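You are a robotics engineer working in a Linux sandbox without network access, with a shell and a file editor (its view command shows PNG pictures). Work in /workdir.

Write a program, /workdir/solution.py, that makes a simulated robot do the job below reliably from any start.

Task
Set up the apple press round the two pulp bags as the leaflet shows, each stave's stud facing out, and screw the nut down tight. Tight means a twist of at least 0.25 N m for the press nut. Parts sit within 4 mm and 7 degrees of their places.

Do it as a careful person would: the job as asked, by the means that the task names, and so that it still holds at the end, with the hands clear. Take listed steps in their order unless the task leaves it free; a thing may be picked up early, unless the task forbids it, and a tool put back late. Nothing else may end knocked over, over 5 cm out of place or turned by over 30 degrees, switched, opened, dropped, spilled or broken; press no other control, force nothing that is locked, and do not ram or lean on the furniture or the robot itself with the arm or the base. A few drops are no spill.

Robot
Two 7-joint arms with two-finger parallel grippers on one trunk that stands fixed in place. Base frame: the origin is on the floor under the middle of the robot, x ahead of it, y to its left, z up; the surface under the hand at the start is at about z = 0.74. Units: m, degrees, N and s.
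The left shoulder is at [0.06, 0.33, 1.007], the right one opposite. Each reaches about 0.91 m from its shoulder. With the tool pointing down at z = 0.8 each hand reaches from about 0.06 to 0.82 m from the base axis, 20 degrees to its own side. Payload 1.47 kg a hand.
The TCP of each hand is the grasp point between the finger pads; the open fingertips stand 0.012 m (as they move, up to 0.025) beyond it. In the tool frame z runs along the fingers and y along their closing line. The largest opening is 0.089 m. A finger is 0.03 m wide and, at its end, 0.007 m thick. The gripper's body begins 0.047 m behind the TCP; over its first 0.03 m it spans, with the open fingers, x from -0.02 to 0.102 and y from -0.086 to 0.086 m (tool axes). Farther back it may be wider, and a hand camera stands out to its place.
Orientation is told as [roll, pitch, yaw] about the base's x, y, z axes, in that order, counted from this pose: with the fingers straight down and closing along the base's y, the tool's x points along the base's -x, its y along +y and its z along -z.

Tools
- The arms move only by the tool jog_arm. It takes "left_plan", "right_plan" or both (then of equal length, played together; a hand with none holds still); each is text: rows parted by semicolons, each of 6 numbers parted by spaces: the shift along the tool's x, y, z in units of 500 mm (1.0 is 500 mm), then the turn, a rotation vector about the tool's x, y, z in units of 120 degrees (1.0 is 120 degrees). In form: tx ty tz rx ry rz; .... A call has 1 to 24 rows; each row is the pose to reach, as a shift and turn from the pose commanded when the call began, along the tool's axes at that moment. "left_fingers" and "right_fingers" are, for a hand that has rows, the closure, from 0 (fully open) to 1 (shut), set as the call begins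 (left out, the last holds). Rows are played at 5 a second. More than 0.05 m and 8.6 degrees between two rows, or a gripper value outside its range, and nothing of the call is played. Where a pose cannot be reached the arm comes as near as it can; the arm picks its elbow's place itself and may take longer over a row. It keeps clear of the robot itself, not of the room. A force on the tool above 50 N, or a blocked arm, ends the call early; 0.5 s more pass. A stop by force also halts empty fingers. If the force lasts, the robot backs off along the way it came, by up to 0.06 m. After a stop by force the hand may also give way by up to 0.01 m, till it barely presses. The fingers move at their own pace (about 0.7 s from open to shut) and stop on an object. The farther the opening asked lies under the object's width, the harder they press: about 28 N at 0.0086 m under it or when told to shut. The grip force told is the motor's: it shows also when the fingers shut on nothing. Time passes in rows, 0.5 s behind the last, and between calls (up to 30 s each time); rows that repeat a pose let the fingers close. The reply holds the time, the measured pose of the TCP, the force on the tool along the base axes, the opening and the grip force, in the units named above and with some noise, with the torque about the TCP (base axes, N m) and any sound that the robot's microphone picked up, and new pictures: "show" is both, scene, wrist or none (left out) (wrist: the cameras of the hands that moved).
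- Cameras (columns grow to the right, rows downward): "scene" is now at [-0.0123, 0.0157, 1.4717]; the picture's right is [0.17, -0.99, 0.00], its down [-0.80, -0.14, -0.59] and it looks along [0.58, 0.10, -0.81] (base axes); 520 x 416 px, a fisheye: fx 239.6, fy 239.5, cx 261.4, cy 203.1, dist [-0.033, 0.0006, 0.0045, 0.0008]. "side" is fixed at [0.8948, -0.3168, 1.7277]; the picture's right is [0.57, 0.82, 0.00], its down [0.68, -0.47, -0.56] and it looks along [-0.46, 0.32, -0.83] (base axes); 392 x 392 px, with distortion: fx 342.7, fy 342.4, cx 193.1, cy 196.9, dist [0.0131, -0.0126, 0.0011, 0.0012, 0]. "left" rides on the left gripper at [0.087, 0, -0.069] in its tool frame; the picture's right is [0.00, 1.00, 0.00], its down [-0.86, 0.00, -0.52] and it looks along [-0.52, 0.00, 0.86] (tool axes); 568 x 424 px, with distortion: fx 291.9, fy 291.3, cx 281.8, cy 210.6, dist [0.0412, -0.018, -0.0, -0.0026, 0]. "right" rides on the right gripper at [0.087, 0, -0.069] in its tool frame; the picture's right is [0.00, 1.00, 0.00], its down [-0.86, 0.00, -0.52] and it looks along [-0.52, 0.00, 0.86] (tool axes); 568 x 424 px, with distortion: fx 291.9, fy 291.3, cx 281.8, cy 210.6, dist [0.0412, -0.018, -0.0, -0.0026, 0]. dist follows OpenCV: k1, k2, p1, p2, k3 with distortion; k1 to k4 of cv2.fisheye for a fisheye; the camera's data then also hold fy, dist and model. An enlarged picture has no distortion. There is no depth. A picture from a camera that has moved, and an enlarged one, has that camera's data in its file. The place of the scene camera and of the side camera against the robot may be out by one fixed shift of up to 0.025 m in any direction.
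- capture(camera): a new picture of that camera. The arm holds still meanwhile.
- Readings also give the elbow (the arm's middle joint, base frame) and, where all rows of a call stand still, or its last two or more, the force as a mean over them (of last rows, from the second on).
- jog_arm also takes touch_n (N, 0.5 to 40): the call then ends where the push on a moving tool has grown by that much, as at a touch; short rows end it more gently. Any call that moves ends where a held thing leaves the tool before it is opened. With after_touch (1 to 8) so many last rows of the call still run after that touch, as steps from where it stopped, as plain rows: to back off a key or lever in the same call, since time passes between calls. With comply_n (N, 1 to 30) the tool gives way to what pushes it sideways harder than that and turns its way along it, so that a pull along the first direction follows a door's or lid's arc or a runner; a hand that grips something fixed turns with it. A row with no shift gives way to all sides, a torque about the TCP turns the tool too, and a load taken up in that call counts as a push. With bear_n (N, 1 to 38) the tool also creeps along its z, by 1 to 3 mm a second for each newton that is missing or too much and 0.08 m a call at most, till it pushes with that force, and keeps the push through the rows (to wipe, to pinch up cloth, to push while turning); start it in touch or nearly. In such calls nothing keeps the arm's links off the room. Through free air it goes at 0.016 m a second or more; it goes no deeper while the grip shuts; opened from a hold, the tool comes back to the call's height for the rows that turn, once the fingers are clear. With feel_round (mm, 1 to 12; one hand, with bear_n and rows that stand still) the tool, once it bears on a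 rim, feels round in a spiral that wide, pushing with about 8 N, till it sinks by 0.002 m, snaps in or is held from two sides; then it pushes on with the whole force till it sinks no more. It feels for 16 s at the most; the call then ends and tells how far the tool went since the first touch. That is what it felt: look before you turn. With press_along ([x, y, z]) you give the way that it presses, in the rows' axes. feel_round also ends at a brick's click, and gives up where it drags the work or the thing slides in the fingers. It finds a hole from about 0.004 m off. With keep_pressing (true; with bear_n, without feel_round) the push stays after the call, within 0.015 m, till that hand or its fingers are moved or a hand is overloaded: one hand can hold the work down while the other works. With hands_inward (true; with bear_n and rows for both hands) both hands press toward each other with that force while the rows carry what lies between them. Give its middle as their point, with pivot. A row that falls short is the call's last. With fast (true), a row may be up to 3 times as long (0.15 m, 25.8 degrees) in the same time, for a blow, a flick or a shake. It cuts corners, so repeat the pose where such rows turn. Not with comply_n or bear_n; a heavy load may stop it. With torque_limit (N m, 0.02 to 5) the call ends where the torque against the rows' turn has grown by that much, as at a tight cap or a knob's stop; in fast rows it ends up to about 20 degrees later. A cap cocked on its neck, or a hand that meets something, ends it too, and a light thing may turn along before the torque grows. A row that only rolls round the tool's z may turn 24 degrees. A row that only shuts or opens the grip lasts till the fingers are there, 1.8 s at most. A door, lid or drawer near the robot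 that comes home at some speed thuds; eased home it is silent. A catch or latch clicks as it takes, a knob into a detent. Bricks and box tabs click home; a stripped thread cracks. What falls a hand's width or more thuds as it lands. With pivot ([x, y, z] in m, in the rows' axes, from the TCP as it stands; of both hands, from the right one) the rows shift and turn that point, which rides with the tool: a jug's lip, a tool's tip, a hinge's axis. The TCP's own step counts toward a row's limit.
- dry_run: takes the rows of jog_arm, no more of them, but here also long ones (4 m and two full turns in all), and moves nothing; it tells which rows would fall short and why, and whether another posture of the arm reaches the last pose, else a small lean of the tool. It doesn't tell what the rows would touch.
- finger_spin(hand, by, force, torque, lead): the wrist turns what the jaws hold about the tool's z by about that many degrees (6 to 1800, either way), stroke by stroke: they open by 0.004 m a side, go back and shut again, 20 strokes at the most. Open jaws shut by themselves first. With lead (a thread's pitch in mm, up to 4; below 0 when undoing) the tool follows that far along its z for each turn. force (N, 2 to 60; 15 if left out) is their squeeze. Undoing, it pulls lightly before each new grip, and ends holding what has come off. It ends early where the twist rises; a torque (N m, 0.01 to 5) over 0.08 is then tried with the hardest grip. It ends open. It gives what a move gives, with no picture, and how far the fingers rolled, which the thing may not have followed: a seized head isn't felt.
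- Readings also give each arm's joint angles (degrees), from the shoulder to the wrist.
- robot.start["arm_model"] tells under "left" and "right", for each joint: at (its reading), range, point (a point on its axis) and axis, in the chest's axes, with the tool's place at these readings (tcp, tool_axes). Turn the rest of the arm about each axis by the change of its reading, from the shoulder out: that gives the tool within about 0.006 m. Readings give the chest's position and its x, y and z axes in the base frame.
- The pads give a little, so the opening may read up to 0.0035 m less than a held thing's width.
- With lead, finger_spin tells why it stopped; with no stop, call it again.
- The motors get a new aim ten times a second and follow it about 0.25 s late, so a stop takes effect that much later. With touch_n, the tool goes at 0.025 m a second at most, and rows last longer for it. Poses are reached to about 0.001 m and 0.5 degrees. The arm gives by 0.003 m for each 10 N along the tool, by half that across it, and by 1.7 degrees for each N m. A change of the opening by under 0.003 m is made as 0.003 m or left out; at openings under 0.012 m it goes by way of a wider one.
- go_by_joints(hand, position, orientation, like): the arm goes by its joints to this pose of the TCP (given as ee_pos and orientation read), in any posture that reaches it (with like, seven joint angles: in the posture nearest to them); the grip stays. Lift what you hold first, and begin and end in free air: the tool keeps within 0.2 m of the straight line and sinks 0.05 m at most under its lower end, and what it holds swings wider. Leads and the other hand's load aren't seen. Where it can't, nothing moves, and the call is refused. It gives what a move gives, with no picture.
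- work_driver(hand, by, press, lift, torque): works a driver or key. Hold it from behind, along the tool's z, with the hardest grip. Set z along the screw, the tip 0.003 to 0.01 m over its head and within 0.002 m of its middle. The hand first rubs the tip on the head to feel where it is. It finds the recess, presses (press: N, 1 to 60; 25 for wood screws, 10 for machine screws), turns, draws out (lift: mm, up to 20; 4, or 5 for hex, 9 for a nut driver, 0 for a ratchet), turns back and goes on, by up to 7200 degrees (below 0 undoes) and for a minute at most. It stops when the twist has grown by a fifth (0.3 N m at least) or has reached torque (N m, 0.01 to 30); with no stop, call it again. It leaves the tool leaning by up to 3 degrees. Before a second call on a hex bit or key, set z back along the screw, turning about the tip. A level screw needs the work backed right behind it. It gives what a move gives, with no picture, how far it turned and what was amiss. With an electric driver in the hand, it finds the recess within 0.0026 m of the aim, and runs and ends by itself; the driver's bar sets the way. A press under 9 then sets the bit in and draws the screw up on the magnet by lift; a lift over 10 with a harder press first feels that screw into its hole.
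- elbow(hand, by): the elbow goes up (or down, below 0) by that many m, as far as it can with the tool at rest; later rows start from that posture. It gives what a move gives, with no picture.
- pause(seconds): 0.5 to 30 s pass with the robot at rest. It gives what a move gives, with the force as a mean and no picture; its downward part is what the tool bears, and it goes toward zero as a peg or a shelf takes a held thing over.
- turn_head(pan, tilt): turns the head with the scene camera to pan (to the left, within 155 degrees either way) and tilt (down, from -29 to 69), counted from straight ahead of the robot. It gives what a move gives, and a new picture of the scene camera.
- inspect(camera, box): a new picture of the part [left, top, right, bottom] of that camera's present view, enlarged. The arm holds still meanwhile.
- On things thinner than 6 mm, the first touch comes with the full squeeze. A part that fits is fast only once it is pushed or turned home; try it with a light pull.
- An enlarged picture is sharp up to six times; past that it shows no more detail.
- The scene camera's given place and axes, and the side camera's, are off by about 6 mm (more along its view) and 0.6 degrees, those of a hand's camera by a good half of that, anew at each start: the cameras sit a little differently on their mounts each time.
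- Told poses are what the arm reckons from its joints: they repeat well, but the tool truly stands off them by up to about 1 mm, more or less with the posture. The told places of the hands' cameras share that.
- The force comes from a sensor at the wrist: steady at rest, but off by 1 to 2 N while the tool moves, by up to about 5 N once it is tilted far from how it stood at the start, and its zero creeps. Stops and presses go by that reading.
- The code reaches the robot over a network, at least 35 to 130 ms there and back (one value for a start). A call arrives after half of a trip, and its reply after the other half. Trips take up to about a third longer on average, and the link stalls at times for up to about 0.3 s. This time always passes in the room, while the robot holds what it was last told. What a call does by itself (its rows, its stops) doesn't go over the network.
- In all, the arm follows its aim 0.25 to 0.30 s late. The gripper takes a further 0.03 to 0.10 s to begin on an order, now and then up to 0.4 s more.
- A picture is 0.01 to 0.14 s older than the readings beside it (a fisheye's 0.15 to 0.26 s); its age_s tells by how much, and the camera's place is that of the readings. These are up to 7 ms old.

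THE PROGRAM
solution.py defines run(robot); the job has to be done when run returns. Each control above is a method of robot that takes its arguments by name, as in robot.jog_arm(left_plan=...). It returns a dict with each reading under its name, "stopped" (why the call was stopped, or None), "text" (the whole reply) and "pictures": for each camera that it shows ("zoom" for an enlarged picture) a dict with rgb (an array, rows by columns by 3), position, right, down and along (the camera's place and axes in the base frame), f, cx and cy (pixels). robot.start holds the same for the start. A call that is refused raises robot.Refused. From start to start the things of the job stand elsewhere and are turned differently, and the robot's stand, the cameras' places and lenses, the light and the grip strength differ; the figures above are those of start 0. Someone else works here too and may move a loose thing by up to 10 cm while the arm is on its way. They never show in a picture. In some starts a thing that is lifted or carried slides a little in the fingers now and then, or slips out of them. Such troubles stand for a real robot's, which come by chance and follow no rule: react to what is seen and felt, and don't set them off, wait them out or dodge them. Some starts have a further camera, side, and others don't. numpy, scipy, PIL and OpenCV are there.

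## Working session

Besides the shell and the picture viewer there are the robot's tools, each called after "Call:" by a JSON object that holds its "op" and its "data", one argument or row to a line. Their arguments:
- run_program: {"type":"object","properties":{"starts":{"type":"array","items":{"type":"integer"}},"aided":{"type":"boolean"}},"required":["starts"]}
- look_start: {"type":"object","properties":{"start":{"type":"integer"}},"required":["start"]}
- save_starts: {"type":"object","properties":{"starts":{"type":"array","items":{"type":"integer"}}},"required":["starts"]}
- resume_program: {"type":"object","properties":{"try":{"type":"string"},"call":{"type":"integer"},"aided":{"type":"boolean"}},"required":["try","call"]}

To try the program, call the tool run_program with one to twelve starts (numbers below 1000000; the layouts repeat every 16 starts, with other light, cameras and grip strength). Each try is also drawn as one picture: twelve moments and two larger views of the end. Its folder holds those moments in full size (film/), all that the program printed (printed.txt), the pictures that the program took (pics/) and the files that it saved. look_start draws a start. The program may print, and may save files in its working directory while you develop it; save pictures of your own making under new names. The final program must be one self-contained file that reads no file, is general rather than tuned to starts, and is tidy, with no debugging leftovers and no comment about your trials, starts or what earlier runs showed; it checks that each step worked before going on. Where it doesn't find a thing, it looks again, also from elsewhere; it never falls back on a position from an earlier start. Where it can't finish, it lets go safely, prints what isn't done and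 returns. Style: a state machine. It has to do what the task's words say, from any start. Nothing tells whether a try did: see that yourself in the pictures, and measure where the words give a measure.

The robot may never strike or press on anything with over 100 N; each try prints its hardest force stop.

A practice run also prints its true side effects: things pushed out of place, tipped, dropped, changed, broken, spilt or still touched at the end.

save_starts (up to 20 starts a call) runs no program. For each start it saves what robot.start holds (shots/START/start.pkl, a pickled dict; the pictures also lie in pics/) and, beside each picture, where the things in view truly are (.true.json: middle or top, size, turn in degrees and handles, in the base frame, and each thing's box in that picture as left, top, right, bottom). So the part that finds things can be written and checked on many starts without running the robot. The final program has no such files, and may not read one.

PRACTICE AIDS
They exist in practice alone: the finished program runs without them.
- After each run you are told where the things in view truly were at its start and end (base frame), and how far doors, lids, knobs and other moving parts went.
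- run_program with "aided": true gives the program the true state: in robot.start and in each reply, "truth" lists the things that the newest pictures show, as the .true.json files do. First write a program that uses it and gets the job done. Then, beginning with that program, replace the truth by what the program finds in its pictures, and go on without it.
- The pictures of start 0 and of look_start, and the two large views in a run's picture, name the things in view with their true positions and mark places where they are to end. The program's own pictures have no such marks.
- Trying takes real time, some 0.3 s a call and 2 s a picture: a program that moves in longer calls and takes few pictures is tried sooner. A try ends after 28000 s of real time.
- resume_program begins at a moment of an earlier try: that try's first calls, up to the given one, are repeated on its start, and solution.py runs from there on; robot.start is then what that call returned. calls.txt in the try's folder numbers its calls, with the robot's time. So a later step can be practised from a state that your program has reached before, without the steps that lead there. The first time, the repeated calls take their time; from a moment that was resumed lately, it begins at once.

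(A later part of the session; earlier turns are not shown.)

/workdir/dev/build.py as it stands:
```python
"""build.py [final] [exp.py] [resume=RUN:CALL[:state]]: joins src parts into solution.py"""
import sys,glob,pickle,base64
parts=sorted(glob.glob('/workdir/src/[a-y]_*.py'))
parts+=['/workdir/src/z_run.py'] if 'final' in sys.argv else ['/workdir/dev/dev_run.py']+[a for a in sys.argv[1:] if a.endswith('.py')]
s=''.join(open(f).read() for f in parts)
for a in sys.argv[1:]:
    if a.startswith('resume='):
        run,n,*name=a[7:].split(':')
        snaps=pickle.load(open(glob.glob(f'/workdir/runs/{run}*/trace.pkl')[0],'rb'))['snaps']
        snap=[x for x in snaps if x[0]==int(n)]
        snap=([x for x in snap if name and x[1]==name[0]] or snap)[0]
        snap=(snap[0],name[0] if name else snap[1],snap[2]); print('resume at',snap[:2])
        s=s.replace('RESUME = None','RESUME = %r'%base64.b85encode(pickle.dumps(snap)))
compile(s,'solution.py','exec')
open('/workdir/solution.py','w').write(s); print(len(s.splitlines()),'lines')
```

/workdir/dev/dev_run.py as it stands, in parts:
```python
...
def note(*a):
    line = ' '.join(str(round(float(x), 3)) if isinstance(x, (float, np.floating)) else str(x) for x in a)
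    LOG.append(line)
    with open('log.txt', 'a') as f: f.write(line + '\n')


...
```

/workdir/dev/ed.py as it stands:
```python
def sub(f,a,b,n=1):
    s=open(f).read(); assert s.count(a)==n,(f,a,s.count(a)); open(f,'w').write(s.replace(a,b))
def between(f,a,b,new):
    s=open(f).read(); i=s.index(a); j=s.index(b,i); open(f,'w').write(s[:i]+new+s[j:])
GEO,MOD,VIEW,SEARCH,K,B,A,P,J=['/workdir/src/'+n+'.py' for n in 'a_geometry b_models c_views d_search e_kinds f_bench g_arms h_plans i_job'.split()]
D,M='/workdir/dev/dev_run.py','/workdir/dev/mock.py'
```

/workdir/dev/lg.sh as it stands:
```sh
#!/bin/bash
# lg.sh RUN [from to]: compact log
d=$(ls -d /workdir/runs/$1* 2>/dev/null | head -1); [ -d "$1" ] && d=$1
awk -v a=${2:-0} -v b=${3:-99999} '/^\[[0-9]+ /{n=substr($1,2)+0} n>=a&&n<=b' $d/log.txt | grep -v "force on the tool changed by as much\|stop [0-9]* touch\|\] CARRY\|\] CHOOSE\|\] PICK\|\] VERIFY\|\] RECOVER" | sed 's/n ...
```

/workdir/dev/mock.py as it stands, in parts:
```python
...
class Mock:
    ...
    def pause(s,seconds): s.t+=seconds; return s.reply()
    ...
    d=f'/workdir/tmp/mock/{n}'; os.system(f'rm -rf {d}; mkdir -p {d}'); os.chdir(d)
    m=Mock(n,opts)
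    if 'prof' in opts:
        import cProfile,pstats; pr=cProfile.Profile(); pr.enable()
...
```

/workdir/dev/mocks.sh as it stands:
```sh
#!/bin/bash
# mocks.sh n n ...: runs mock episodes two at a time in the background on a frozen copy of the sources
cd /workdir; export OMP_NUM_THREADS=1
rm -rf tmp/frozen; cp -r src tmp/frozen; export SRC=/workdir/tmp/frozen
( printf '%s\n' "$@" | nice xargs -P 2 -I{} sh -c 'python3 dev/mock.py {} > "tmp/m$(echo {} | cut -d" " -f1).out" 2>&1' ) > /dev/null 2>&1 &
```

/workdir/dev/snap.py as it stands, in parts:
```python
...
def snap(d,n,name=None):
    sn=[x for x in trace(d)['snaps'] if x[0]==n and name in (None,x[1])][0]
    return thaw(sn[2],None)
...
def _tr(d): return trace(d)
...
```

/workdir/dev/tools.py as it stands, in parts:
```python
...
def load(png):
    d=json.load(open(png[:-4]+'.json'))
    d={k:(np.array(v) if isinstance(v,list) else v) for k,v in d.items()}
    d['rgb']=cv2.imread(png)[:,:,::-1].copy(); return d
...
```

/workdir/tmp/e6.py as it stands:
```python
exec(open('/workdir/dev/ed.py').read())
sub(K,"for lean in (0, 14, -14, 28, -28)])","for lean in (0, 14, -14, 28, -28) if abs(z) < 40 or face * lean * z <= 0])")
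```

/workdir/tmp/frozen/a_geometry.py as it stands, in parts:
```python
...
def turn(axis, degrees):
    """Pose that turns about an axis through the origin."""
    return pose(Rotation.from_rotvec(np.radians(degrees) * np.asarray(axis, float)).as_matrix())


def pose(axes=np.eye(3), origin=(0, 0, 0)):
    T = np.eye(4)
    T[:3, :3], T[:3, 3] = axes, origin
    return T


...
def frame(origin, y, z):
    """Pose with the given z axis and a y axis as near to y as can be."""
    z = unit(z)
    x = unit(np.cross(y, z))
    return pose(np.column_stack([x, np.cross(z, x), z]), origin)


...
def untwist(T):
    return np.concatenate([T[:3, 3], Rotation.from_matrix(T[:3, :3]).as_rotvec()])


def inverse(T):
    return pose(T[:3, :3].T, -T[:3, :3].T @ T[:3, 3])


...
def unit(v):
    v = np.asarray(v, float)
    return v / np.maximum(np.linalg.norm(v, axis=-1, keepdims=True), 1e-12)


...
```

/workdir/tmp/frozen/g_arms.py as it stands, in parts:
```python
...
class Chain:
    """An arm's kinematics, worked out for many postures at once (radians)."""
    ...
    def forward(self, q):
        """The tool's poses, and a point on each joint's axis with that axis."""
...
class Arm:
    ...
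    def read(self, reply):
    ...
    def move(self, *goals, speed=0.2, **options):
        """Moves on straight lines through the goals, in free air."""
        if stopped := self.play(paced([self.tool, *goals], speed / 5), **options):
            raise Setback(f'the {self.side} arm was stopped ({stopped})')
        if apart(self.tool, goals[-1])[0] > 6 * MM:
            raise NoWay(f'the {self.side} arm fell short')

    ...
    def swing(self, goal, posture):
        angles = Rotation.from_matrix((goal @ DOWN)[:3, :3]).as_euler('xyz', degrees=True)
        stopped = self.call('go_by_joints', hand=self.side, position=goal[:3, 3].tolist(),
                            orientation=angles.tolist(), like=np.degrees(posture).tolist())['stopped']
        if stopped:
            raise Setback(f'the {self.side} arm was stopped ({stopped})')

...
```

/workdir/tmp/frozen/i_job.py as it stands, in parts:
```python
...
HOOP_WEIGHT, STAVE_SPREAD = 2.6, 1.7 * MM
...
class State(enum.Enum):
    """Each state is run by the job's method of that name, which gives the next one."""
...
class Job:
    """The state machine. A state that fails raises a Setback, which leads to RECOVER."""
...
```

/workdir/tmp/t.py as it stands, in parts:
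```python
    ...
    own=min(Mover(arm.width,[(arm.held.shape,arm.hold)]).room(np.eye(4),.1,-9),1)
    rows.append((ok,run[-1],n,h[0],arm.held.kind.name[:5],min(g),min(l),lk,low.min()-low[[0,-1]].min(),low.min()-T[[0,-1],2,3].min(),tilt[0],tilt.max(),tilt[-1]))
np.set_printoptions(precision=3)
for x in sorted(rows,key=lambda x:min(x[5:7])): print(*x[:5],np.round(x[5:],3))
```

```bash
cd /workdir && python3 - <<'E'
s=open('tmp/t.py').read()
s=s.replace("min(g),min(l),lk,low.min()-low[[0,-1]].min(),low.min()-T[[0,-1],2,3].min(),tilt[0],tilt.max(),tilt[-1]))","min(g),min(l),np.round(np.array(g)[::3]*1000).astype(int),np.round(np.array(l)[::3]*1000).astype(int)))")
s=s.replace("print(*x[:5],np.round(x[5:],3))","print(*x[:4],*x[7:]) if not x[0] or min(min(x[7][2:-2]),min(x[8][2:-2]))<42 else None")
open('tmp/t.py','w').write(s)
E
python3 tmp/t.py | head -50
```

```text
True 2 349 l [44 36 39 39 29 34 39 30 43 55 67] [73 73 59 49 36 33 32 26 10 -4 11]
True 1 499 r [150 150 104  79  63  73  68  87 104 113 118] [150 150 112  48  23  28  49  72  77  94 104]
True 1 207 r [ 58  64  70  77  86  97 103 105 108 114 119] [ 24  23  27  38  43  54  63  74  88 101 100]
True 1 202 r [134 120 107  97  91  84  82  78  67  76  85] [113  91  79  67  59  45  30  29  22  42  77]
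True 2 140 r [70 65 60 54 48 43 41 42 49 55 60] [43 35 28 23 24 24 24 23 23 22 26]
True 2 87 r [95 88 83 62 49 52 63 71 78 82 85] [65 88 47 64 55 39 27 22 27 31 34]
True 2 312 l [31 28 23 34 43 52 58 65 71 78 88] [38 33 31 35 44 50 61 74 82 83 87]
True 2 129 l [58 39 31 28 23 35 45 56 67 79 91] [ 61  61  62  60  59  64  73  81 100 103 104]
True 2 67 l [68 60 50 40 37 53 66 67 79 90 95] [55 41 26 31 49 45 38 46 83 74 66]
True 1 377 l [122 105  92  84  74  71  58  70  49  93 139] [87 79 79 79 72 70 54 33 25 45 83]
False 2 313 l [89 75 59 42 28 27 31 35 48 50 52] [ 88  71  59  44  27  32  38  49  59  73 104]
True 1 99 l [58 53 44 42 47 56 64 72 79 86 92] [31 27 23 26 31 37 47 54 61 68 72]
True 1 107 l [92 86 79 72 64 56 47 42 44 52 58] [71 67 60 53 46 36 30 26 23 27 31]
True 1 211 r [118 113 108 106 103  97  87  78  71  66  61] [97 99 88 74 63 54 42 39 27 24 26]
True 1 518 r [100  98  95  92  87  82  77  70  64  62  60] [70 64 57 50 40 36 28 25 25 24 26]
True 1 157 l [111 101  89  76  80  73  55  39  46  49  60] [111 102  94  86  78  65  44  24  27  29  27]
True 1 228 r [69 65 61 57 56 56 56 55 54 54 61] [46 41 40 39 38 33 31 34 29 27 27]
True 2 218 l [107 117 103  96  77  56  49  51  52  53  61] [108 101  95  91  83  52  32  31  36  30  26]
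True 1 368 r [98 78 60 41 25 28 34 35 53 74 87] [134 124  89  60  43  31  37  42  49  67  87]
True 1 425 r [103 108 112  99  93  89  84  75  70  65  60] [102  97  82  69  59  49  41  37  29  26  26]
True 1 191 l [91 81 65 55 53 51 47 49 51 57 51] [102  89  80  74  69  51  46  32  26  33  47]
False 1 494 r [69 53 32 26 33 39 39 44 56 60 59] [87 60 43 42 48 48 51 54 52 44 26]
False 1 130 r [114 115 105  96  83  70  57  57  65  66  60] [112 122 118 101  78  59  47  42  33  30  26]
True 1 203 r [86 90 94 97 98 91 86 79 72 65 60] [76 69 62 60 58 50 43 39 33 28 26]
True 1 53 l [130 109  88  70  73  76  80  79  80  83  85] [95 83 72 58 45 32 28 26 27 30 34]
True 2 192 r [118 101 100 100  99  77  71  74  73  68  60] [99 99 99 83 73 57 55 41 36 31 26]
True 2 167 l [101 105 109 114 107  96  89  84  78  70  60] [100 102 103  91  82  76  64  51  41  33  26]
True 2 102 r [ 74  72  73 101 107 107  96  67  28  26  78] [ 77  76  81  87 108 121 105  77  32  28  97]
True 2 234 l [43 26 30 34 40 41 56 72 78 83 85] [ 64  64  61  66  71  78  87  93  95 101 101]
False 2 335 l [81 73 82 86 81 76 56 62 68 73 60] [102  88  95  97  94  83  67  67  54  36  26]
False 2 336 l [81 74 79 82 79 79 58 74 76 76 60] [102  88  90  93  84  78  73  80  75  46  26]
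True 1 378 l [139 130 121 112 103  94  85  75  70  66  60] [84 76 69 63 57 52 46 40 34 27 27]
False 1 366 r [ 97  94  85  87  99 117 102  55  36  36  71] [ 90  91  94 103 121 135 146  96  73  73  95]
False 2 314 l [86 72 54 43 36 39 38 50 51 52 65] [87 71 59 41 28 42 47 58 65 77 90]
True 1 147 r [ 37  29  34  50  59  68  77  80  95  98 101] [ 28  34  47  56  65  87  90  95 112 113 112]
True 2 233 l [80 92 82 61 64 66 46 41 32 29 43] [78 88 77 77 67 55 49 54 52 48 64]
True 1 131 r [114 112 100  93  82  67  52  44  51  53  58] [112 114 112 102  77  52  46  40  29  30  31]
True 2 113 l [106 107 107 107 107  94  74  61  56  57  58] [103 102 100  89  70  55  43  35  31  30  32]
True 1 414 l [54 55 54 54 57 67 68 74 77 82 87] [48 38 34 33 33 40 47 55 59 66 75]
True 1 535 r [102  90  77  65  52  40  38  46  52  49  37] [100  88  75  63  50  38  32  40  46  48  35]
True 2 128 l [76 72 83 77 76 58 40 53 62 66 59] [77 77 77 85 79 44 32 43 56 75 61]
True 2 156 r [44 58 54 51 49 48 47 50 52 53 56] [46 41 37 42 41 42 43 45 48 52 57]
True 1 94 l [87 75 58 45 36 35 39 44 52 60 71] [118  99  95  90  81  77  78  81  85  89  89]
True 2 139 r [104  96  90  85  82  83  86  90  87  80  70] [103  94  88  84  82  83  70  55  39  43  43]
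True 1 320 l [ 53  49  46  46  47  60  82  76  86 106 125] [61 57 54 50 48 45 41 48 63 79 92]
True 1 187 l [100  99  89  82  54  52  41  65  72  71  91] [ 95  95  95  78  75  73  70  75  82  91 101]
```

```bash
cd /workdir && sed -n '308,345p' runs/030_start2/calls.txt | cut -c1-110; for r in 012_start3 014_start0 014_start5 016_start0 029_start1; do grep -h REFUSED runs/$r/log.txt | sort | uniq -c; done
```

```text
308 602.7 s jog_arm
309 605.7 s jog_arm
310 606.7 s jog_arm
311 608.6 s jog_arm
312 611.0 s jog_arm
313 613.7 s go_by_joints
314 614.8 s pause
315 616.6 s pause
316 619.7 s go_by_joints
317 621.9 s go_by_joints
318 623.7 s jog_arm
319 623.7 s inspect
320 624.9 s jog_arm
321 628.5 s jog_arm
322 629.5 s jog_arm
323 630.5 s jog_arm
324 632.4 s jog_arm
325 641.6 s go_by_joints
326 644.5 s go_by_joints
327 646.1 s go_by_joints
328 647.8 s go_by_joints
329 647.8 s inspect
330 649.0 s jog_arm
331 652.6 s jog_arm
332 653.6 s jog_arm
333 654.6 s jog_arm
334 656.4 s jog_arm
335 659.3 s go_by_joints
336 660.5 s pause
337 662.0 s pause
338 663.3 s pause
339 683.3 s pause
340 684.8 s pause
341 686.1 s pause
342 687.6 s pause
343 702.2 s pause
344 703.5 s pause
345 705.0 s pause
      6    REFUSED go_by_joints it found no way there; nothing moved
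      1    REFUSED go_by_joints it found no way there; nothing moved
      3    REFUSED go_by_joints it found no way there; nothing moved
      1    REFUSED jog_arm row 1 steps farther than a row can; nothing moved
      1    REFUSED go_by_joints it found no way there; nothing moved
```

```bash
cd /workdir && cat src/c_views.py; W=170 dev/lg.sh tmp/mock/18 | grep -B7 -A1 SETBACK | head -70
```

```text
# ---------------------------------------------------------------- pictures and edge fitting

class Camera:
    """A hand camera: where it sits on the tool, and how it shows colours."""

    def __init__(self, picture, tool):
        axes = np.column_stack([picture['right'], picture['down'], picture['along']])
        self.mount = self.told = inverse(tool) @ pose(Rotation.from_matrix(axes).as_matrix(), picture['position'])
        self.f, self.centre = picture['f'], np.array([picture['cx'], picture['cy']])
        self.size = np.array(picture['rgb'].shape[1::-1])
        self.table_tone = None

    def learn_colours(self, views):
        self.table_tone = table_tone(views)
        colours.cache_clear()

    def aimed(self, eye, target, yaw, above=6):
        """Tool pose that shows the target a little above the picture's middle, turned by yaw."""
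        along = unit(np.subtract(target, eye))
        return frame(eye, np.cross(along, turn(Z, yaw)[:3, 1]), along) @ turn(X, -above) @ inverse(self.mount)

    def window(self, tool, target, radius):
        """The part of the picture that holds a ball round the target."""
        x = place(inverse(tool @ self.mount), target)
        half = np.clip(radius / x[2] * self.f / self.size[1], 1 / 12, 1 / 2) * self.size
        middle = np.clip(x[:2] / x[2] * self.f + self.centre, half, self.size - half)
        return np.concatenate([middle - half, middle + half]).round().astype(int).tolist()


class View:
    """One picture without distortion, with the state of the hand that took it."""

    def __init__(self, picture, camera, tool, opening):
        self.camera, self.tool, self.opening = camera, tool, opening
        self.f, self.centre = picture['f'], np.array([picture['cx'], picture['cy']])
        self.rgb = picture['rgb']
        self.size = np.array(self.rgb.shape[1::-1])
        self.lens = np.array([[self.f, 0, self.centre[0]], [0, self.f, self.centre[1]], [0, 0, 1]])
        if 'dist' in picture:
            given = self.lens.copy()
            given[1, 1] = picture['fy']
            maps = cv2.initUndistortRectifyMap(given, np.asarray(picture['dist']), None, self.lens,
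                                               self.size.tolist(), cv2.CV_32FC1)
            self.rgb = cv2.remap(self.rgb, *maps, cv2.INTER_CUBIC, borderMode=cv2.BORDER_REPLICATE)

    def smooth(self):
        return cv2.GaussianBlur(self.rgb.astype(np.float32), (0, 0), 0.6)

    @property
    def pose(self):
        return self.tool @ self.camera.mount

    def project(self, points):
        """Pixels and depths of points in the base frame."""
        q = place(inverse(self.pose), points)
        return q[..., :2] / np.maximum(q[..., 2:], 1e-3) * self.f + self.centre, q[..., 2]

    def frames(self, points, border):
        pixels, depth = self.project(points)
        return (depth > 0.02) & (pixels > border).all(-1) & (pixels < self.size - 1 - border).all(-1)

    def shows(self, points, border=3, blockers=()):
        """Which points are in the picture, and not behind the own fingers or a blocker."""
        seen, eye = self.frames(points, border), self.pose[:3, 3]
        for solids, T in [(fingers(whole_mm(self.opening)), self.tool), *blockers]:
            rays, to_middle = unit(points - eye), place(T, solids.middle) - eye
            near = seen & (np.linalg.norm(np.cross(rays, to_middle), axis=-1) < solids.radius)
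            if near.any():
                seen[near] = ~solids.hides(place(inverse(T), eye), place(inverse(T), points[near]))
        return seen


def sample(image, pixels):
    pixels = pixels.astype(np.float32)
    return cv2.remap(image, pixels[..., 0], pixels[..., 1], cv2.INTER_LINEAR,
                     borderMode=cv2.BORDER_REPLICATE)


def find_edges(view, pixels, along, reach):
    """For each pixel, the offset across `along` to the best edge within reach, and its contrast."""
    step = max(0.5, reach / 10)
    offsets = step * np.arange(-np.ceil(reach / step) - 2, np.ceil(reach / step) + 3)
    across = along[:, ::-1] * [-1, 1]
    line = pixels[:, None] + offsets[:, None] * across[:, None]
    colour = sum(sample(view.smooth, line + s * along[:, None]) for s in (-1.5, 0, 1.5)) / 3
    change = colour[:, 2:] - colour[:, :-2]
    grey = change.mean(2, keepdims=True)
    slope = np.sqrt(grey[..., 0] ** 2 + 3 * ((change - grey) ** 2).sum(2))
    slope /= colour.mean((1, 2))[:, None] + 25
    before, peak, after = slope[:, :-2], slope[:, 1:-1], slope[:, 2:]
    offsets = offsets[2:-2]
    merit = np.sqrt(peak) * (peak >= before) * (peak > after) * np.exp(-0.8 * (offsets / reach) ** 2)
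    i, k = np.arange(len(pixels)), merit.argmax(1)
    bend = np.minimum(before[i, k] - 2 * peak[i, k] + after[i, k], -1e-9)
    offset = offsets[k] + step * np.clip((before[i, k] - after[i, k]) / (2 * bend), -0.5, 0.5)
    return offset, peak[i, k] * (merit[i, k] > 0)


def visible_edges(shape, T, view, blockers):
    """Which of the shape's edge points a view should show."""
    eye = place(inverse(T), view.pose[:3, 3])
    sight = unit(eye - shape.points)
    one, other = (sight * shape.normals).sum(1), (sight * shape.others).sum(1)
    seen = (np.maximum(one, other) > 0.12) & (shape.sharp | (np.minimum(one, other) < 0.15))
    seen &= abs((sight * shape.tangents).sum(1)) < 0.93
    if seen.any():
        seen[seen] = ~shape.hides(eye, shape.points[seen])
        seen[seen] = view.shows(place(T, shape.points[seen]), 5, blockers)
    return seen


class Match:
    """How the edges in one view lie against a shape's edges, as weighted linear equations.

    `rows @ x = gaps` asks for the twist x of the shape, in its own frame, that closes the gaps.
    """

    def __init__(self, shape, T, view, reach, seen):
        points, tangents = shape.points[seen], shape.tangents[seen]
        pixels, depth = view.project(place(T, points))
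        along = unit(view.project(place(T, points + 0.1 * MM * tangents))[0] - pixels)
        pixel = np.median(depth) / view.f
        reach = max(reach, 1.5 * pixel)
        offset, contrast = find_edges(view, pixels, along, reach / pixel)
        across = along[:, ::-1] * [-1, 1]
        slant = (across * (pixels - view.centre)).sum(1) / view.f
        normal = np.column_stack([across, -slant]) @ (inverse(T) @ view.pose)[:3, :3].T
        self.rows = np.hstack([normal, np.cross(points, normal)])
        self.gaps, self.directions = offset * depth / view.f, abs(tangents).argmax(1)
        clear = np.clip((contrast - 0.02) / 0.06, 0, 1)
        self.scale = max(0.5 * pixel, 0.3 * reach)
        self.trust = clear / (1.5 * pixel + 0.4 * MM) ** 2
        self.agreement = clear * np.exp(-0.5 * (self.gaps / (0.6 * pixel + 0.3 * MM)) ** 2)


def solve_matches(matches, maps, spread, towards):
    """Robust least squares for unknowns x with a prior; `maps` give each match's twist from x."""
    rows = np.vstack([m.rows @ A for m, A in zip(matches, maps)])
    gaps, trust = (np.concatenate([getattr(m, k) for m in matches]) for k in ('gaps', 'trust'))
    scale = np.concatenate([np.full(len(m.gaps), m.scale) for m in matches])
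    prior, x = spread ** -2.0, np.zeros(len(spread))
    for widen in (2.0, 1.4, 1.0, 1.0):
        weight = trust / (1 + ((rows @ x - gaps) / (widen * scale)) ** 2) ** 2
        information = rows.T @ (rows * weight[:, None]) + np.diag(prior)
        x = np.linalg.solve(information, rows.T @ (weight * gaps) + prior * towards)
    return x


def spread(x, y, z, about_x, about_y, about_z):
    """How far a pose may be out along and about its own axes (millimetres, degrees)."""
    return np.concatenate([np.array([x, y, z]) * MM, np.radians([about_x, about_y, about_z])]) + 1e-6


class Fit:
    """A shape's pose fitted to the edges in some views.

    `due` counts the edge points to be seen along each of the shape's axes, and `found` those that were.
    `cover` is for the share of the shape that has the right colour. Each view may be shifted a little,
    as the arm that carries it stands off.
    """

    def __init__(self, shape, guess, views, allowed, reaches=(4, 2.5, 1.5, 1), blockers=(), play=0.5):
        self.pose, self.cover, self.found, self.due = guess, 0.0, np.zeros(3), np.zeros(3)
        slips = np.zeros((len(views), 3))
        for k, reach in enumerate([*reaches, reaches[-1]]):
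            if k in (0, len(reaches) - 1):
                seen = [visible_edges(shape, self.pose, view, blockers) for view in views]
            used = [i for i in range(len(views)) if seen[i].sum() > 3]
            if not used:
                return
            matches = [Match(shape, self.pose @ shift(slips[i]), views[i], reach * MM, seen[i]) for i in used]
            maps = np.tile(np.eye(6, 6 + slips.size), (len(used), 1, 1))
            for A, i in zip(maps, used):
                A[:3, 6 + 3 * i:9 + 3 * i] = np.eye(3)
            spreads = np.concatenate([allowed, np.full(slips.size, play * MM)])
            towards = np.concatenate([untwist(inverse(self.pose) @ guess), -slips.ravel()])
            x = solve_matches(matches, maps, spreads, towards)
            self.pose = self.pose @ twist(x[:6])
            slips += x[6:].reshape(-1, 3)
        for match in matches:
            self.found += np.bincount(match.directions, match.agreement, 3)
            self.due += np.bincount(match.directions, minlength=3)

    @property
    def count(self):
        return self.due.sum()

    @property
    def quality(self):
        return self.found.sum() / (self.count + 8)

    @property
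    def merit(self):
        return self.quality + self.cover

    def convinces(self, quality, cover=0.4):
        return self.quality > quality and self.cover > cover


def adjoint(T):
    """Matrix that takes a twist in the frame T to the frame that T is given in."""
    A = np.kron(np.eye(2), T[:3, :3])
    A[:3, 3:] = np.cross(T[:3, 3], T[:3, :3].T).T
    return A


def calibrate(press, views):
    """Fits the cameras' mounts and the press's pose together, by the press and the open fingers."""
    cameras = list(dict.fromkeys(view.camera for view in views))
    first_slip = 6 + 6 * len(cameras)
    spreads = np.concatenate([spread(10, 10, 0.3, 0.02, 0.02, 5),
                              np.tile(spread(4, 4, 4, 0.4, 0.4, 0.4), len(cameras)),
                              np.tile(spread(0.5, 0.5, 0.5, 0.05, 0.05, 0.05), len(views))])
    state, guess = np.zeros(len(spreads)), press
    for camera in cameras:
        camera.mount = camera.told
    for step, reach in enumerate((8, 7, 6, 5, 4, 3, 2.5, 2, 1.5, 1, 1)):
        matches, maps = [], []
        for i, view in enumerate(views):
            mount, slip = 6 + 6 * cameras.index(view.camera), first_slip + 6 * i
            shown = press @ twist(state[slip:slip + 6])
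            for shape, T, moves in ((PRESS, shown, (0, slip)), (FINGERTIPS, view.tool, ())):
                seen = visible_edges(shape, T, view, ()) if moves else view.frames(place(T, shape.points), 5)
                if seen.sum() > 3 and (step > 2 or not moves):
                    matches.append(Match(shape, T, view, reach * MM, seen))
                    maps.append(np.zeros((6, len(state))))
                    maps[-1][:, mount:mount + 6] = -adjoint(inverse(T) @ view.pose)
                    for column in moves:
                        maps[-1][:, column:column + 6] = np.eye(6)
        state += solve_matches(matches, maps, spreads, -state)
        press = guess @ twist(state[:6])
        for k, camera in enumerate(cameras):
            camera.mount = camera.told @ twist(state[6 + 6 * k:12 + 6 * k])
    return press, np.concatenate([m.agreement for m in matches]).mean()
 load stave q 0.566 n 106.0 [2. -0.1 -0.6 -0.5 -0.4 0.2]
 stud True flip 0 [1.18 0.01 nan 0.05]
 ease [0. -0. -0. 0. 0. 0.] [0. 0. 0.]
 grip 11.5 [0. 0. 0.] [0. 0. 0.]
[112 t=161,73] LINE_UP Placing l stave at [387 195 948] tip [546 16 894] z [-0.11 0.34 -0.93] o0.02 seat 0
 load stave q 0.826 n 98.0 [0.1 -2.8 2.2 1.5 0.4 0.3]
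 press press base q 0.7 n 278.0 [-0.7 -0.9 0. 0. -0. -0. ]
 SETBACK the stave has slid too far in the fingers
[119 t=172,74] HAND_OVER HandOver l stave at [569 26 923] tip [413 240 936] z [-0.63 -0.77 -0.04]
--
[146 t=213,80] LOOK Pick l stave at [520 492 748] tip [-18 0 -4] z [0.08 -0.01 -1. ] o0.039 way 2
 stud False flip 0 [nan nan 0.18 0.18]
 refit stave True q 0.845 c 0.996 n 101.0 [-0.7 -0.2 0.9 0.1 -0.2 4.8]
 ease [0. -0. -0. 0. -0. -0.] [0. 0. 0.]
 grip 30.5 [0. 0. 0.] [0. 0. 0.]
[152 t=224,89] HAND_OVER HandOver l stave at [521 492 869] tip [376 -173 955] z [0.45 -0.78 -0.42]
 load stave setback q 0.509 n 106.0 [1.9 -0.1 -0.9 0.5 -0.6 -0.3]
 SETBACK the stave cannot be made out in the left hand
[157 t=230,99] HAND_OVER HandOver l stave at [386 -192 950] tip [376 -173 954] z [0.5 -0.78 -0.37]
 load stave setback q 0.499 n 106.0 [2. -1.1 -1.6 0.7 -0.6 -0.2]
 SETBACK the stave cannot be made out in the left hand
[162 t=236,108] HAND_OVER HandOver l stave at [386 -192 950] tip [377 -176 962] z [0.32 -0.56 -0.77]
 load stave setback q 0.576 n 106.0 [3.5 -0.2 -3.7 -0.5 -0. -0.1]
 SETBACK the stave cannot be made out in the left hand
[167 t=242,117] HAND_OVER HandOver l stave at [386 -191 949] tip [381 -182 968] z [0.13 -0.22 -0.97]
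--
 press press base q 0.651 n 223.0 [-1.1 1.5 -0. -0. -0. 0. ]
[180 t=263,119] INSPECT 
 load stave q 0.613 n 116.0 [0.4 -4.1 -1.6 1.7 -0.3 -0.7]
 stud True flip 0 [1.18 0.19 nan nan]
[184 t=270,120] LINE_UP Placing r stave at [388 -184 949] tip [541 26 893] z [0.11 -0.34 -0.94] o0.02 seat 0
 load stave q 0.752 n 106.0 [-0.4 5.2 2.1 -2.6 0.3 0. ]
 press press base q 0.646 n 231.0 [-0.1 0.1 -0. -0. -0. -0. ]
 SETBACK the stave has slid too far in the fingers
[190 t=280,121] HAND_OVER HandOver r stave at [565 33 967] tip [383 -244 936] z [-0.16 0.99 -0.03]
```

```bash
cd /workdir && W=170 dev/lg.sh tmp/mock/18 | head -64; W=170 dev/lg.sh tmp/mock/17 | head -8
```

```text
[0 t=0,1] FIND_PRESS 
[7 t=10,2] CALIBRATE 
 calibrate 0.686 [483.78 1.48 740.66] 0.01 [-0.2 0. -1.7 -0. 0.1 -0. ] [0.2 0. -1.7 -0.1 -0.1 0. ]
 found press:1 leafl:1 rack:1 bag:2 tray:1 bridg:1 hoop:1 washe:1 nut:1 half :2 stave:10 MISSING rack
[45 t=56,33] LOOK Pick l bag at [370 278 785] tip [30 -33 78] z [-0.38 0. -0.93] o0.05 way 2
 refit bag True q 0.755 c 0.997 n 117.0 [-0.4 -1.4 0.1 0. 0. -0. ]
 ease [-0. 0. 0. 0. 0. 0.] [0. 0. 0.]
 grip 35.5 [0. 0. 0.] [0. 0. 0.]
[51 t=66,33] LINE_UP Placing l bag at [371 278 905] tip [517 32 855] z [-0.38 -0. -0.93] o0.048 seat 0
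 load bag q 0.772 n 74.0 [0.7 -0.4 0.2 -0.1 0.2 0.2]
 press press base q 0.693 n 497.0 [1.2 -0. 0.2 0. 0. -0. ]
[54 t=71,34] SEAT 
 feel True [-1.9 -0. -4.7 0. -0. 0. ] [0. 0. 0.] [0. 0. 0.]
 seated bag True q 0.646 n 96.0 [0.3 0.6 -0.1 0.1 -0.2 -0.2]
[60 t=80,37] LOOK Pick l bag at [370 195 785] tip [30 28 80] z [-0.17 -0. -0.98] o0.05 way 2
 refit bag True q 0.808 c 0.862 n 98.0 [0.1 1.1 0.5 -0.1 0. -0.1]
 ease [-0. 0. -0. -0. -0. -0.] [0. 0. 0.]
 grip 36.5 [0. 0. 0.] [0. 0. 0.]
[66 t=90,38] SET_DOWN 
 feel True [-3.7 0. -20.9 -0. 0. -0. ] [0. 0. 0.] [0. 0. 0.]
[72 t=101,59] SURVEY 
 found press:1 leafl:1 rack:2 bag:2 tray:1 bridg:1 hoop:1 washe:1 nut:1 half :2 stave:10 
[80 t=111,63] LOOK Pick r bag at [344 -98 781] tip [30 33 78] z [-0.19 0.32 -0.93] o0.05 way 2
 refit bag True q 0.819 c 0.69 n 114.0 [0.1 1.1 0.3 0. -0.1 0. ]
 ease [0. 0. -0. 0. 0. 0.] [0. 0. 0.]
 grip 36.0 [0. 0. 0.] [0. 0. 0.]
[87 t=122,64] LINE_UP Placing r bag at [344 -99 901] tip [518 -28 855] z [-0.38 -0. -0.93] o0.048 seat 1
 load bag q 0.879 n 73.0 [0.8 0.6 0.3 0. 0.2 -0.3]
 press press base q 0.726 n 396.0 [0.2 0. 0.1 0. -0. 0.1]
[90 t=127,64] SEAT 
 feel True [-1.9 0. -4.7 0. -0. -0. ] [0. 0. 0.] [0. 0. 0.]
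 seated bag True q 0.77 n 95.0 [0.5 -0.6 -0.2 -0.1 -0.3 0.3]
[95 t=134,67] LOOK Pick r stave at [367 -515 748] tip [-18 0 -4] z [0.03 -0.08 -1. ] o0.039 way 2
 stud False flip 0 [nan nan 0.19 0.19]
 refit stave True q 0.892 c 0.996 n 101.0 [-0.5 0.2 0.4 0.1 -0.1 -3.9]
 ease [-0. 0. 0. -0. -0. -0.] [0. 0. 0.]
 grip 30.5 [0. 0. 0.] [0. 0. 0.]
[103 t=147,72] HAND_OVER HandOver r stave at [368 -515 868] tip [376 176 955] z [0.45 0.78 -0.42]
 load stave q 0.566 n 106.0 [2. -0.1 -0.6 -0.5 -0.4 0.2]
 stud True flip 0 [1.18 0.01 nan 0.05]
 ease [0. -0. -0. 0. 0. 0.] [0. 0. 0.]
 grip 11.5 [0. 0. 0.] [0. 0. 0.]
[112 t=161,73] LINE_UP Placing l stave at [387 195 948] tip [546 16 894] z [-0.11 0.34 -0.93] o0.02 seat 0
 load stave q 0.826 n 98.0 [0.1 -2.8 2.2 1.5 0.4 0.3]
 press press base q 0.7 n 278.0 [-0.7 -0.9 0. 0. -0. -0. ]
 SETBACK the stave has slid too far in the fingers
[119 t=172,74] HAND_OVER HandOver l stave at [569 26 923] tip [413 240 936] z [-0.63 -0.77 -0.04]
 load stave q 0.707 n 119.0 [-0.3 0. -3.5 0.7 0.3 1.6]
 stud True flip 0 [1.13 0.05 0. 0.05]
 ease [-0. -0. 0. 0. -0. -0.] [0. 0. 0.]
 grip 10.5 [0. 0. 0.] [0. 0. 0.]
[129 t=188,78] HAND_OVER HandOver r stave at [385 186 950] tip [355 134 974] z [0.32 0.82 -0.47]
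 load stave q 0.853 n 119.0 [-0.1 1.5 2.1 -1.7 -0.2 1.2]
 stud True flip 0 [1.2 0.01 0.01 0. ]
 ease [0. -0. 0. -0. -0. 0.] [0. 0. 0.]
 grip 10.5 [0. 0. 0.] [0. 0. 0.]
[135 t=196,78] LINE_UP Placing l stave at [385 188 949] tip [525 48 894] z [-0.29 0.21 -0.93] o0.02 seat 1
 load stave q 0.865 n 87.0 [-0. -0.2 0.2 -0.1 0.1 0. ]
 press press base q 0.714 n 310.0 [0.4 0.2 0.1 0. 0. 0. ]
[141 t=206,78] SEAT 
 feel True [-1.7 -0. -4.5 0. 0. -0. ] [0. 0. 0.] [0. 0. 0.]
 seated stave True q 0.817 n 108.0 [1.6 0.2 -0.3 0.1 -0. 0.3]
[146 t=213,80] LOOK Pick l stave at [520 492 748] tip [-18 0 -4] z [0.08 -0.01 -1. ] o0.039 way 2
 stud False flip 0 [nan nan 0.18 0.18]
[0 t=0,1] FIND_PRESS 
[7 t=10,2] CALIBRATE 
 calibrate 0.687 [533.99 -100.36 740.62] -0.064 [-0.1 0. -1.7 -0. 0.1 -0. ] [0.2 0. -1.7 -0. -0.1 0. ]
 found press:1 leafl:1 rack:0 bag:2 tray:1 bridg:1 hoop:1 washe:1 nut:1 half :2 stave:10 MISSING rack
[45 t=56,33] LOOK Pick l bag at [412 180 785] tip [30 -33 78] z [-0.37 -0.01 -0.93] o0.05 way 2
 refit bag True q 0.752 c 0.997 n 116.0 [-0.4 -1.5 0.2 0. 0. -0.1]
 ease [-0. -0. -0. -0. -0. -0.] [0. 0. 0.]
 grip 36.0 [0. 0. 0.] [0. 0. 0.]
```

```bash
cd /workdir && cat > tmp/e.py <<'E'
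exec(open('dev/ed.py').read())
sub(VIEW,"""        along = unit(np.subtract(target, eye))
        return frame(eye, np.cross(along, turn(Z, yaw)[:3, 1]), along)""","""        along, up = unit(np.subtract(target, eye)), turn(Z, yaw)[:3, 1] + 0.01 * Z
        return frame(eye, np.cross(along, up), along)""")
sub(M,"    m=Mock(n,opts)\n","    m=Mock(n,opts); STAVE_SPREAD=0; calibrate=lambda press,views:(m.parts[0].pose.copy(),.8)\n")
E
python3 tmp/e.py; dev/mocks.sh 17 18
cat > exp/gbj.py <<'E'


def _line_up(self):
    arm, part, _, posture, _, _, T = self.plan
    rb = arm.robot
    arm.read(rb.pause(seconds=0.5)); arm.other.read(rb.pause(seconds=0.5))
    q0 = arm.joints.copy(); T0 = arm.tool
    q1 = np.radians([46, 26, 3, 75, -23, 78, -91.])
    def go(q, label):
        goal = arm.chain.forward(q[None])[0][0]
        try:
            arm.swing(goal, q); note(label, 'ok', np.degrees(arm.joints).round()); return True
        except Setback as e:
            note(label, 'no', np.degrees(q).round()); return False
    def back():
        if not go(q0, '  back'):
            arm.move(*arm.chain.forward(np.linspace(arm.joints, q0, 30))[0][1:]); note('  jogged back', np.degrees(arm.joints).round())
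    note('start', np.degrees(q0).round(), np.degrees(arm.other.joints).round())
    go(q0, 'zero')
    path = arm.chain.forward(np.linspace(q0, q1, 21))[0]
    rows = [untwist(inverse(arm.tool) @ row) / np.repeat([0.5, np.radians(120)], 3) for row in path[1:]]
    note(rb.dry_run(left_plan=';'.join(' '.join(f'{v:.6f}' for v in s) for s in rows))['text'][:900])
    for f in (1, 0.9, 0.75, 0.5, 0.25, 0.1):
        if go(q0 + f * (q1 - q0), f'frac {f}'):
            go(q1, '  rest')
            back()
    for j in range(7):
        q = q1.copy(); q[j] = q0[j] + 0.5 * (q1[j] - q0[j]) if j in (4, 6) else q1[j] + np.radians(-8 if j in (0, 1, 3) else 8)
        if go(q, f'joint {j}'): back()
    t = rb.t
    arm.move(*arm.chain.forward(np.linspace(arm.joints, q1, 30))[0][1:])
    note('jog', rb.t - t, np.degrees(arm.joints).round())
    go(q0, 'reverse')
    return State.DONE


Job.line_up = _line_up
E
python3 dev/build.py exp/gbj.py resume=030_start2:334:line_up
```

```text
resume at (334, 'line_up')
2444 lines
```

Call:
{"op": "resume_program", "data": {
  "try": "030_start2",
  "call": 335,
  "aided": true
}}

```text
start 2: the program ran to its end; ended at 681 s after 24 calls; force stops 0; side effects: press stave is still touched; picture: runs/031_start2/film.png
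truly, at the start (base frame, m): pulp bag middle [0.37, 0.276, 0.784], turned 90.0 degrees; half plate middle [0.441, 0.439, 0.761], turned 47.0 degrees; pulp bag middle [0.37, 0.194, 0.784], turned -90.0 degrees; half plate middle [0.359, -0.445, 0.761], turned -83.0 degrees; stave middle [0.453, 0.162, 0.746], turned -1.0 degrees; stave middle [0.609, 0.145, 0.751], turned -119.0 degrees; stave middle [0.581, 0.254, 0.746], turned -1.0 degrees; stave middle [0.52, 0.49, 0.746], turned 83.0 degrees; stave middle [0.484, 0.297, 0.746], turned -13.0 degrees; stave middle [0.404, -0.399, 0.748], turned 99.0 degrees; stave middle [0.369, -0.517, 0.746], turned 44.0 degrees; stave middle [0.327, -0.331, 0.746], turned -107.0 degrees; stave middle [0.619, -0.088, 0.746], turned -146.0 degrees; stave middle [0.62, -0.196, 0.746], turned -8.0 degrees; press hoop middle [0.369, -0.228, 0.748], turned 3.0 degrees; bridge block middle [0.311, 0.056, 0.752], turned -78.0 degrees
truly, at the end (base frame, m): pulp bag middle [0.486, 0.03, 0.816], turned 90.0 degrees; half plate middle [0.441, 0.439, 0.761], turned 47.0 degrees; pulp bag middle [0.485, -0.029, 0.816], turned -91.0 degrees; half plate middle [0.359, -0.445, 0.761], turned -83.0 degrees; stave middle [0.536, -0.067, 0.967], turned 36.0 degrees; stave middle [0.446, 0.053, 0.832], turned -144.0 degrees; stave middle [0.581, 0.254, 0.746], turned -1.0 degrees; stave middle [0.524, 0.052, 0.832], turned 144.0 degrees; stave middle [0.423, -0.021, 0.832], turned -72.0 degrees; stave middle [0.484, -0.065, 0.832], turned 0.0 degrees; stave middle [0.547, 0.02, 0.832], turned 108.0 degrees; stave middle [0.447, -0.053, 0.832], turned -36.0 degrees; stave middle [0.486, 0.065, 0.832], turned -180.0 degrees; stave middle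 [0.423, 0.02, 0.832], turned -108.0 degrees; press hoop middle [0.369, -0.228, 0.748], turned 3.0 degrees; bridge block middle [0.311, 0.056, 0.752], turned -78.0 degrees
```

```bash
cd /workdir; grep -v REFUSED runs/031_start2/log.txt | cut -c1-700
```

```text
start [ 47.   2.   7. 145. -14. -22.   9.] [-37. -49. -11. 148.  19.  64. -51.]
zero ok [ 47.   2.   7. 145. -14. -22.   9.]
every row is in reach
frac 1 no [ 46.  26.   3.  75. -23.  78. -91.]
frac 0.9 no [ 46.  24.   3.  82. -22.  68. -81.]
frac 0.75 no [ 46.  20.   4.  93. -21.  53. -66.]
frac 0.5 no [ 47.  14.   5. 110. -18.  28. -41.]
frac 0.25 ok [ 47.   8.   6. 128. -19.   3. -14.]
  rest ok [ 43.  26.   7.  75. -24.  78. -90.]
  back no [ 47.   2.   7. 145. -14. -22.   9.]
  jogged back [ 46.   2.   8. 145. -13. -22.   8.]
frac 0.1 ok [ 48.   4.   5. 138. -13. -12.  -3.]
  rest no [ 46.  26.   3.  75. -23.  78. -91.]
  back ok [ 46.   2.   8. 145. -14. -23.   9.]
joint 0 no [ 38.  26.   3.  75. -23.  78. -91.]
joint 1 no [ 46.  18.   3.  75. -23.  78. -91.]
joint 2 no [ 46.  26.  11.  75. -23.  78. -91.]
joint 3 no [ 46.  26.   3.  67. -23.  78. -91.]
joint 4 no [ 46.  26.   3.  75. -18.  78. -91.]
joint 5 no [ 46.  26.   3.  75. -23.  86. -91.]
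joint 6 no [ 46.  26.   3.  75. -23.  78. -41.]
jog 4.9 [ 36.  27.  17.  75. -29.  80. -88.]
reverse no [ 47.   2.   7. 145. -14. -22.   9.]
END 344 680.5 0.936
```

```bash
cd /workdir && cat > tmp/t.py <<'E'
exec(open('dev/snap.py').read())
_,cl,cr=pickle.load(open('tmp/gbj.pkl','rb')); res,jogs=pickle.load(open('tmp/gbj2.pkl','rb'))
ch={}
for k,d in (('left',cl),('right',cr)): ch[k]=Chain.__new__(Chain); ch[k].__dict__.update(d)
for run,n,kw,r,ok in res:
    if ok is not None: continue
    h=kw['hand']; c=ch[h]
    q0=np.radians(r[h+'_joint angles']); q1=np.radians(kw['like']); Q=np.linspace(q0,q1,31)
    T,P,_=c.forward(Q); p=T[:,:3,3]; lo=p[[0,-1],2].min()
    R=_tr(run)['replies'][n]
    print(run,n,h[0],np.degrees(q0).round().astype(int),np.degrees(q1).round().astype(int),np.round(R[2][h+'_joint angles']).astype(int),'wl %.3f'%(P[:,5,2].min()-lo),R[2]['stopped'])
R=_tr('030_start1')['replies']
for n in R:
    if not isinstance(n,tuple) and R[n][0]=='go_by_joints': print(R[n][2]['text'][:300]); break
import collections
print(collections.Counter(R[n][2]['text'].splitlines()[0][:40] for n in R if not isinstance(n,tuple) and R[n][0]=='go_by_joints').most_common(4))
E
python3 tmp/t.py; tail -qn 1 tmp/m17.out tmp/m18.out
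```

```text
012_start3 86 l [  -6   -7    0  139   -5   46 -117] [  42   -2   12  125  -19   29 -140] [  25   -2   28  125  -18   28 -141] wl 0.244 None
012_start3 172 l [  17   -1    8  137  -23  -23 -118] [  55   26   -4  138  -23  -66 -152] [  84   32  -37  136  -25  -71 -136] wl -0.031 None
012_start3 230 l [ 53  19   9  93   2  39 104] [ 60  39   5 126   5 -70  -4] [118  76 -73 127   2 -66  68] wl -0.050 None
029_start1 13 r [ 27   4   7 110 -15  84  11] [ 59  -1   6 136 -67  68 145] [ 44  -1  22 136 -66  68 145] wl 0.171 None
029_start1 131 l [ -4   0  -3 126 -25  -5  18] [ 11  44   8 118 -77 -78  77] [126 -92 -96 141   6   3 -42] wl -0.068 None
029_start1 132 l [126 -92 -96 141   6   3 -42] [ 28  50   5 104 -64 -73  83] [151 -95 -92 127  16  -8 -50] wl -0.065 None
029_start1 135 l [ 152 -101  -91  142   13  -25  -52] [ 59 -71 -53 137  18  27 -50] [ 14 -34 -34 131  74  63 -86] wl 0.035 None
029_start1 261 l [  6 -14  -4 135  -1   8 -30] [ 47  32   3 133 -19 -69 -11] [ -6  62  69 137  -8 -59 -68] wl -0.048 None
030_start1 463 r [ 35  -1  14 122 -39  78  73] [ 58   0   6 136 -67  67 145] [ 42   0  22 136 -67  67 145] wl 0.172 None
030_start2 228 l [ 29   1  -3 113  -6  72 -80] [   0   -2    2  133    6   49 -106] [  16   -2  -14  133    6   49 -105] wl 0.247 None
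t: 2.8
left_ee_pos: [0.3196, 0.5118, 1.0663]
left_orientation: [6.1, 30.4, -177.4]
left_contact_force: [-0.4, -0.8, -2.0]
left_moment: [0.06, -0.2, 0.06]
left_opening: 0.0888
left_gripper_force: 0.2
left_joint angles: [-36.6, -49.3, -11.4, 147.9, 18.2, 63.3, -50.2]
left_elbow: [-0.098, 0.226, 1.237]
[('t: 2.8', 1), ('t: 5.7', 1), ('t: 7.4', 1), ('t: 9.3', 1)]
MOCK 17 t 1322 cpu 412 hits 0 bad [] states {'survey': 18, 'drag': 2, 'set_down': 0, 'hand_over': 15, 'recover': 18}
MOCK 18 t 1316 cpu 192 hits 0 bad [] states {'survey': 16, 'drag': 1, 'set_down': 1, 'hand_over': 13, 'recover': 16}
```

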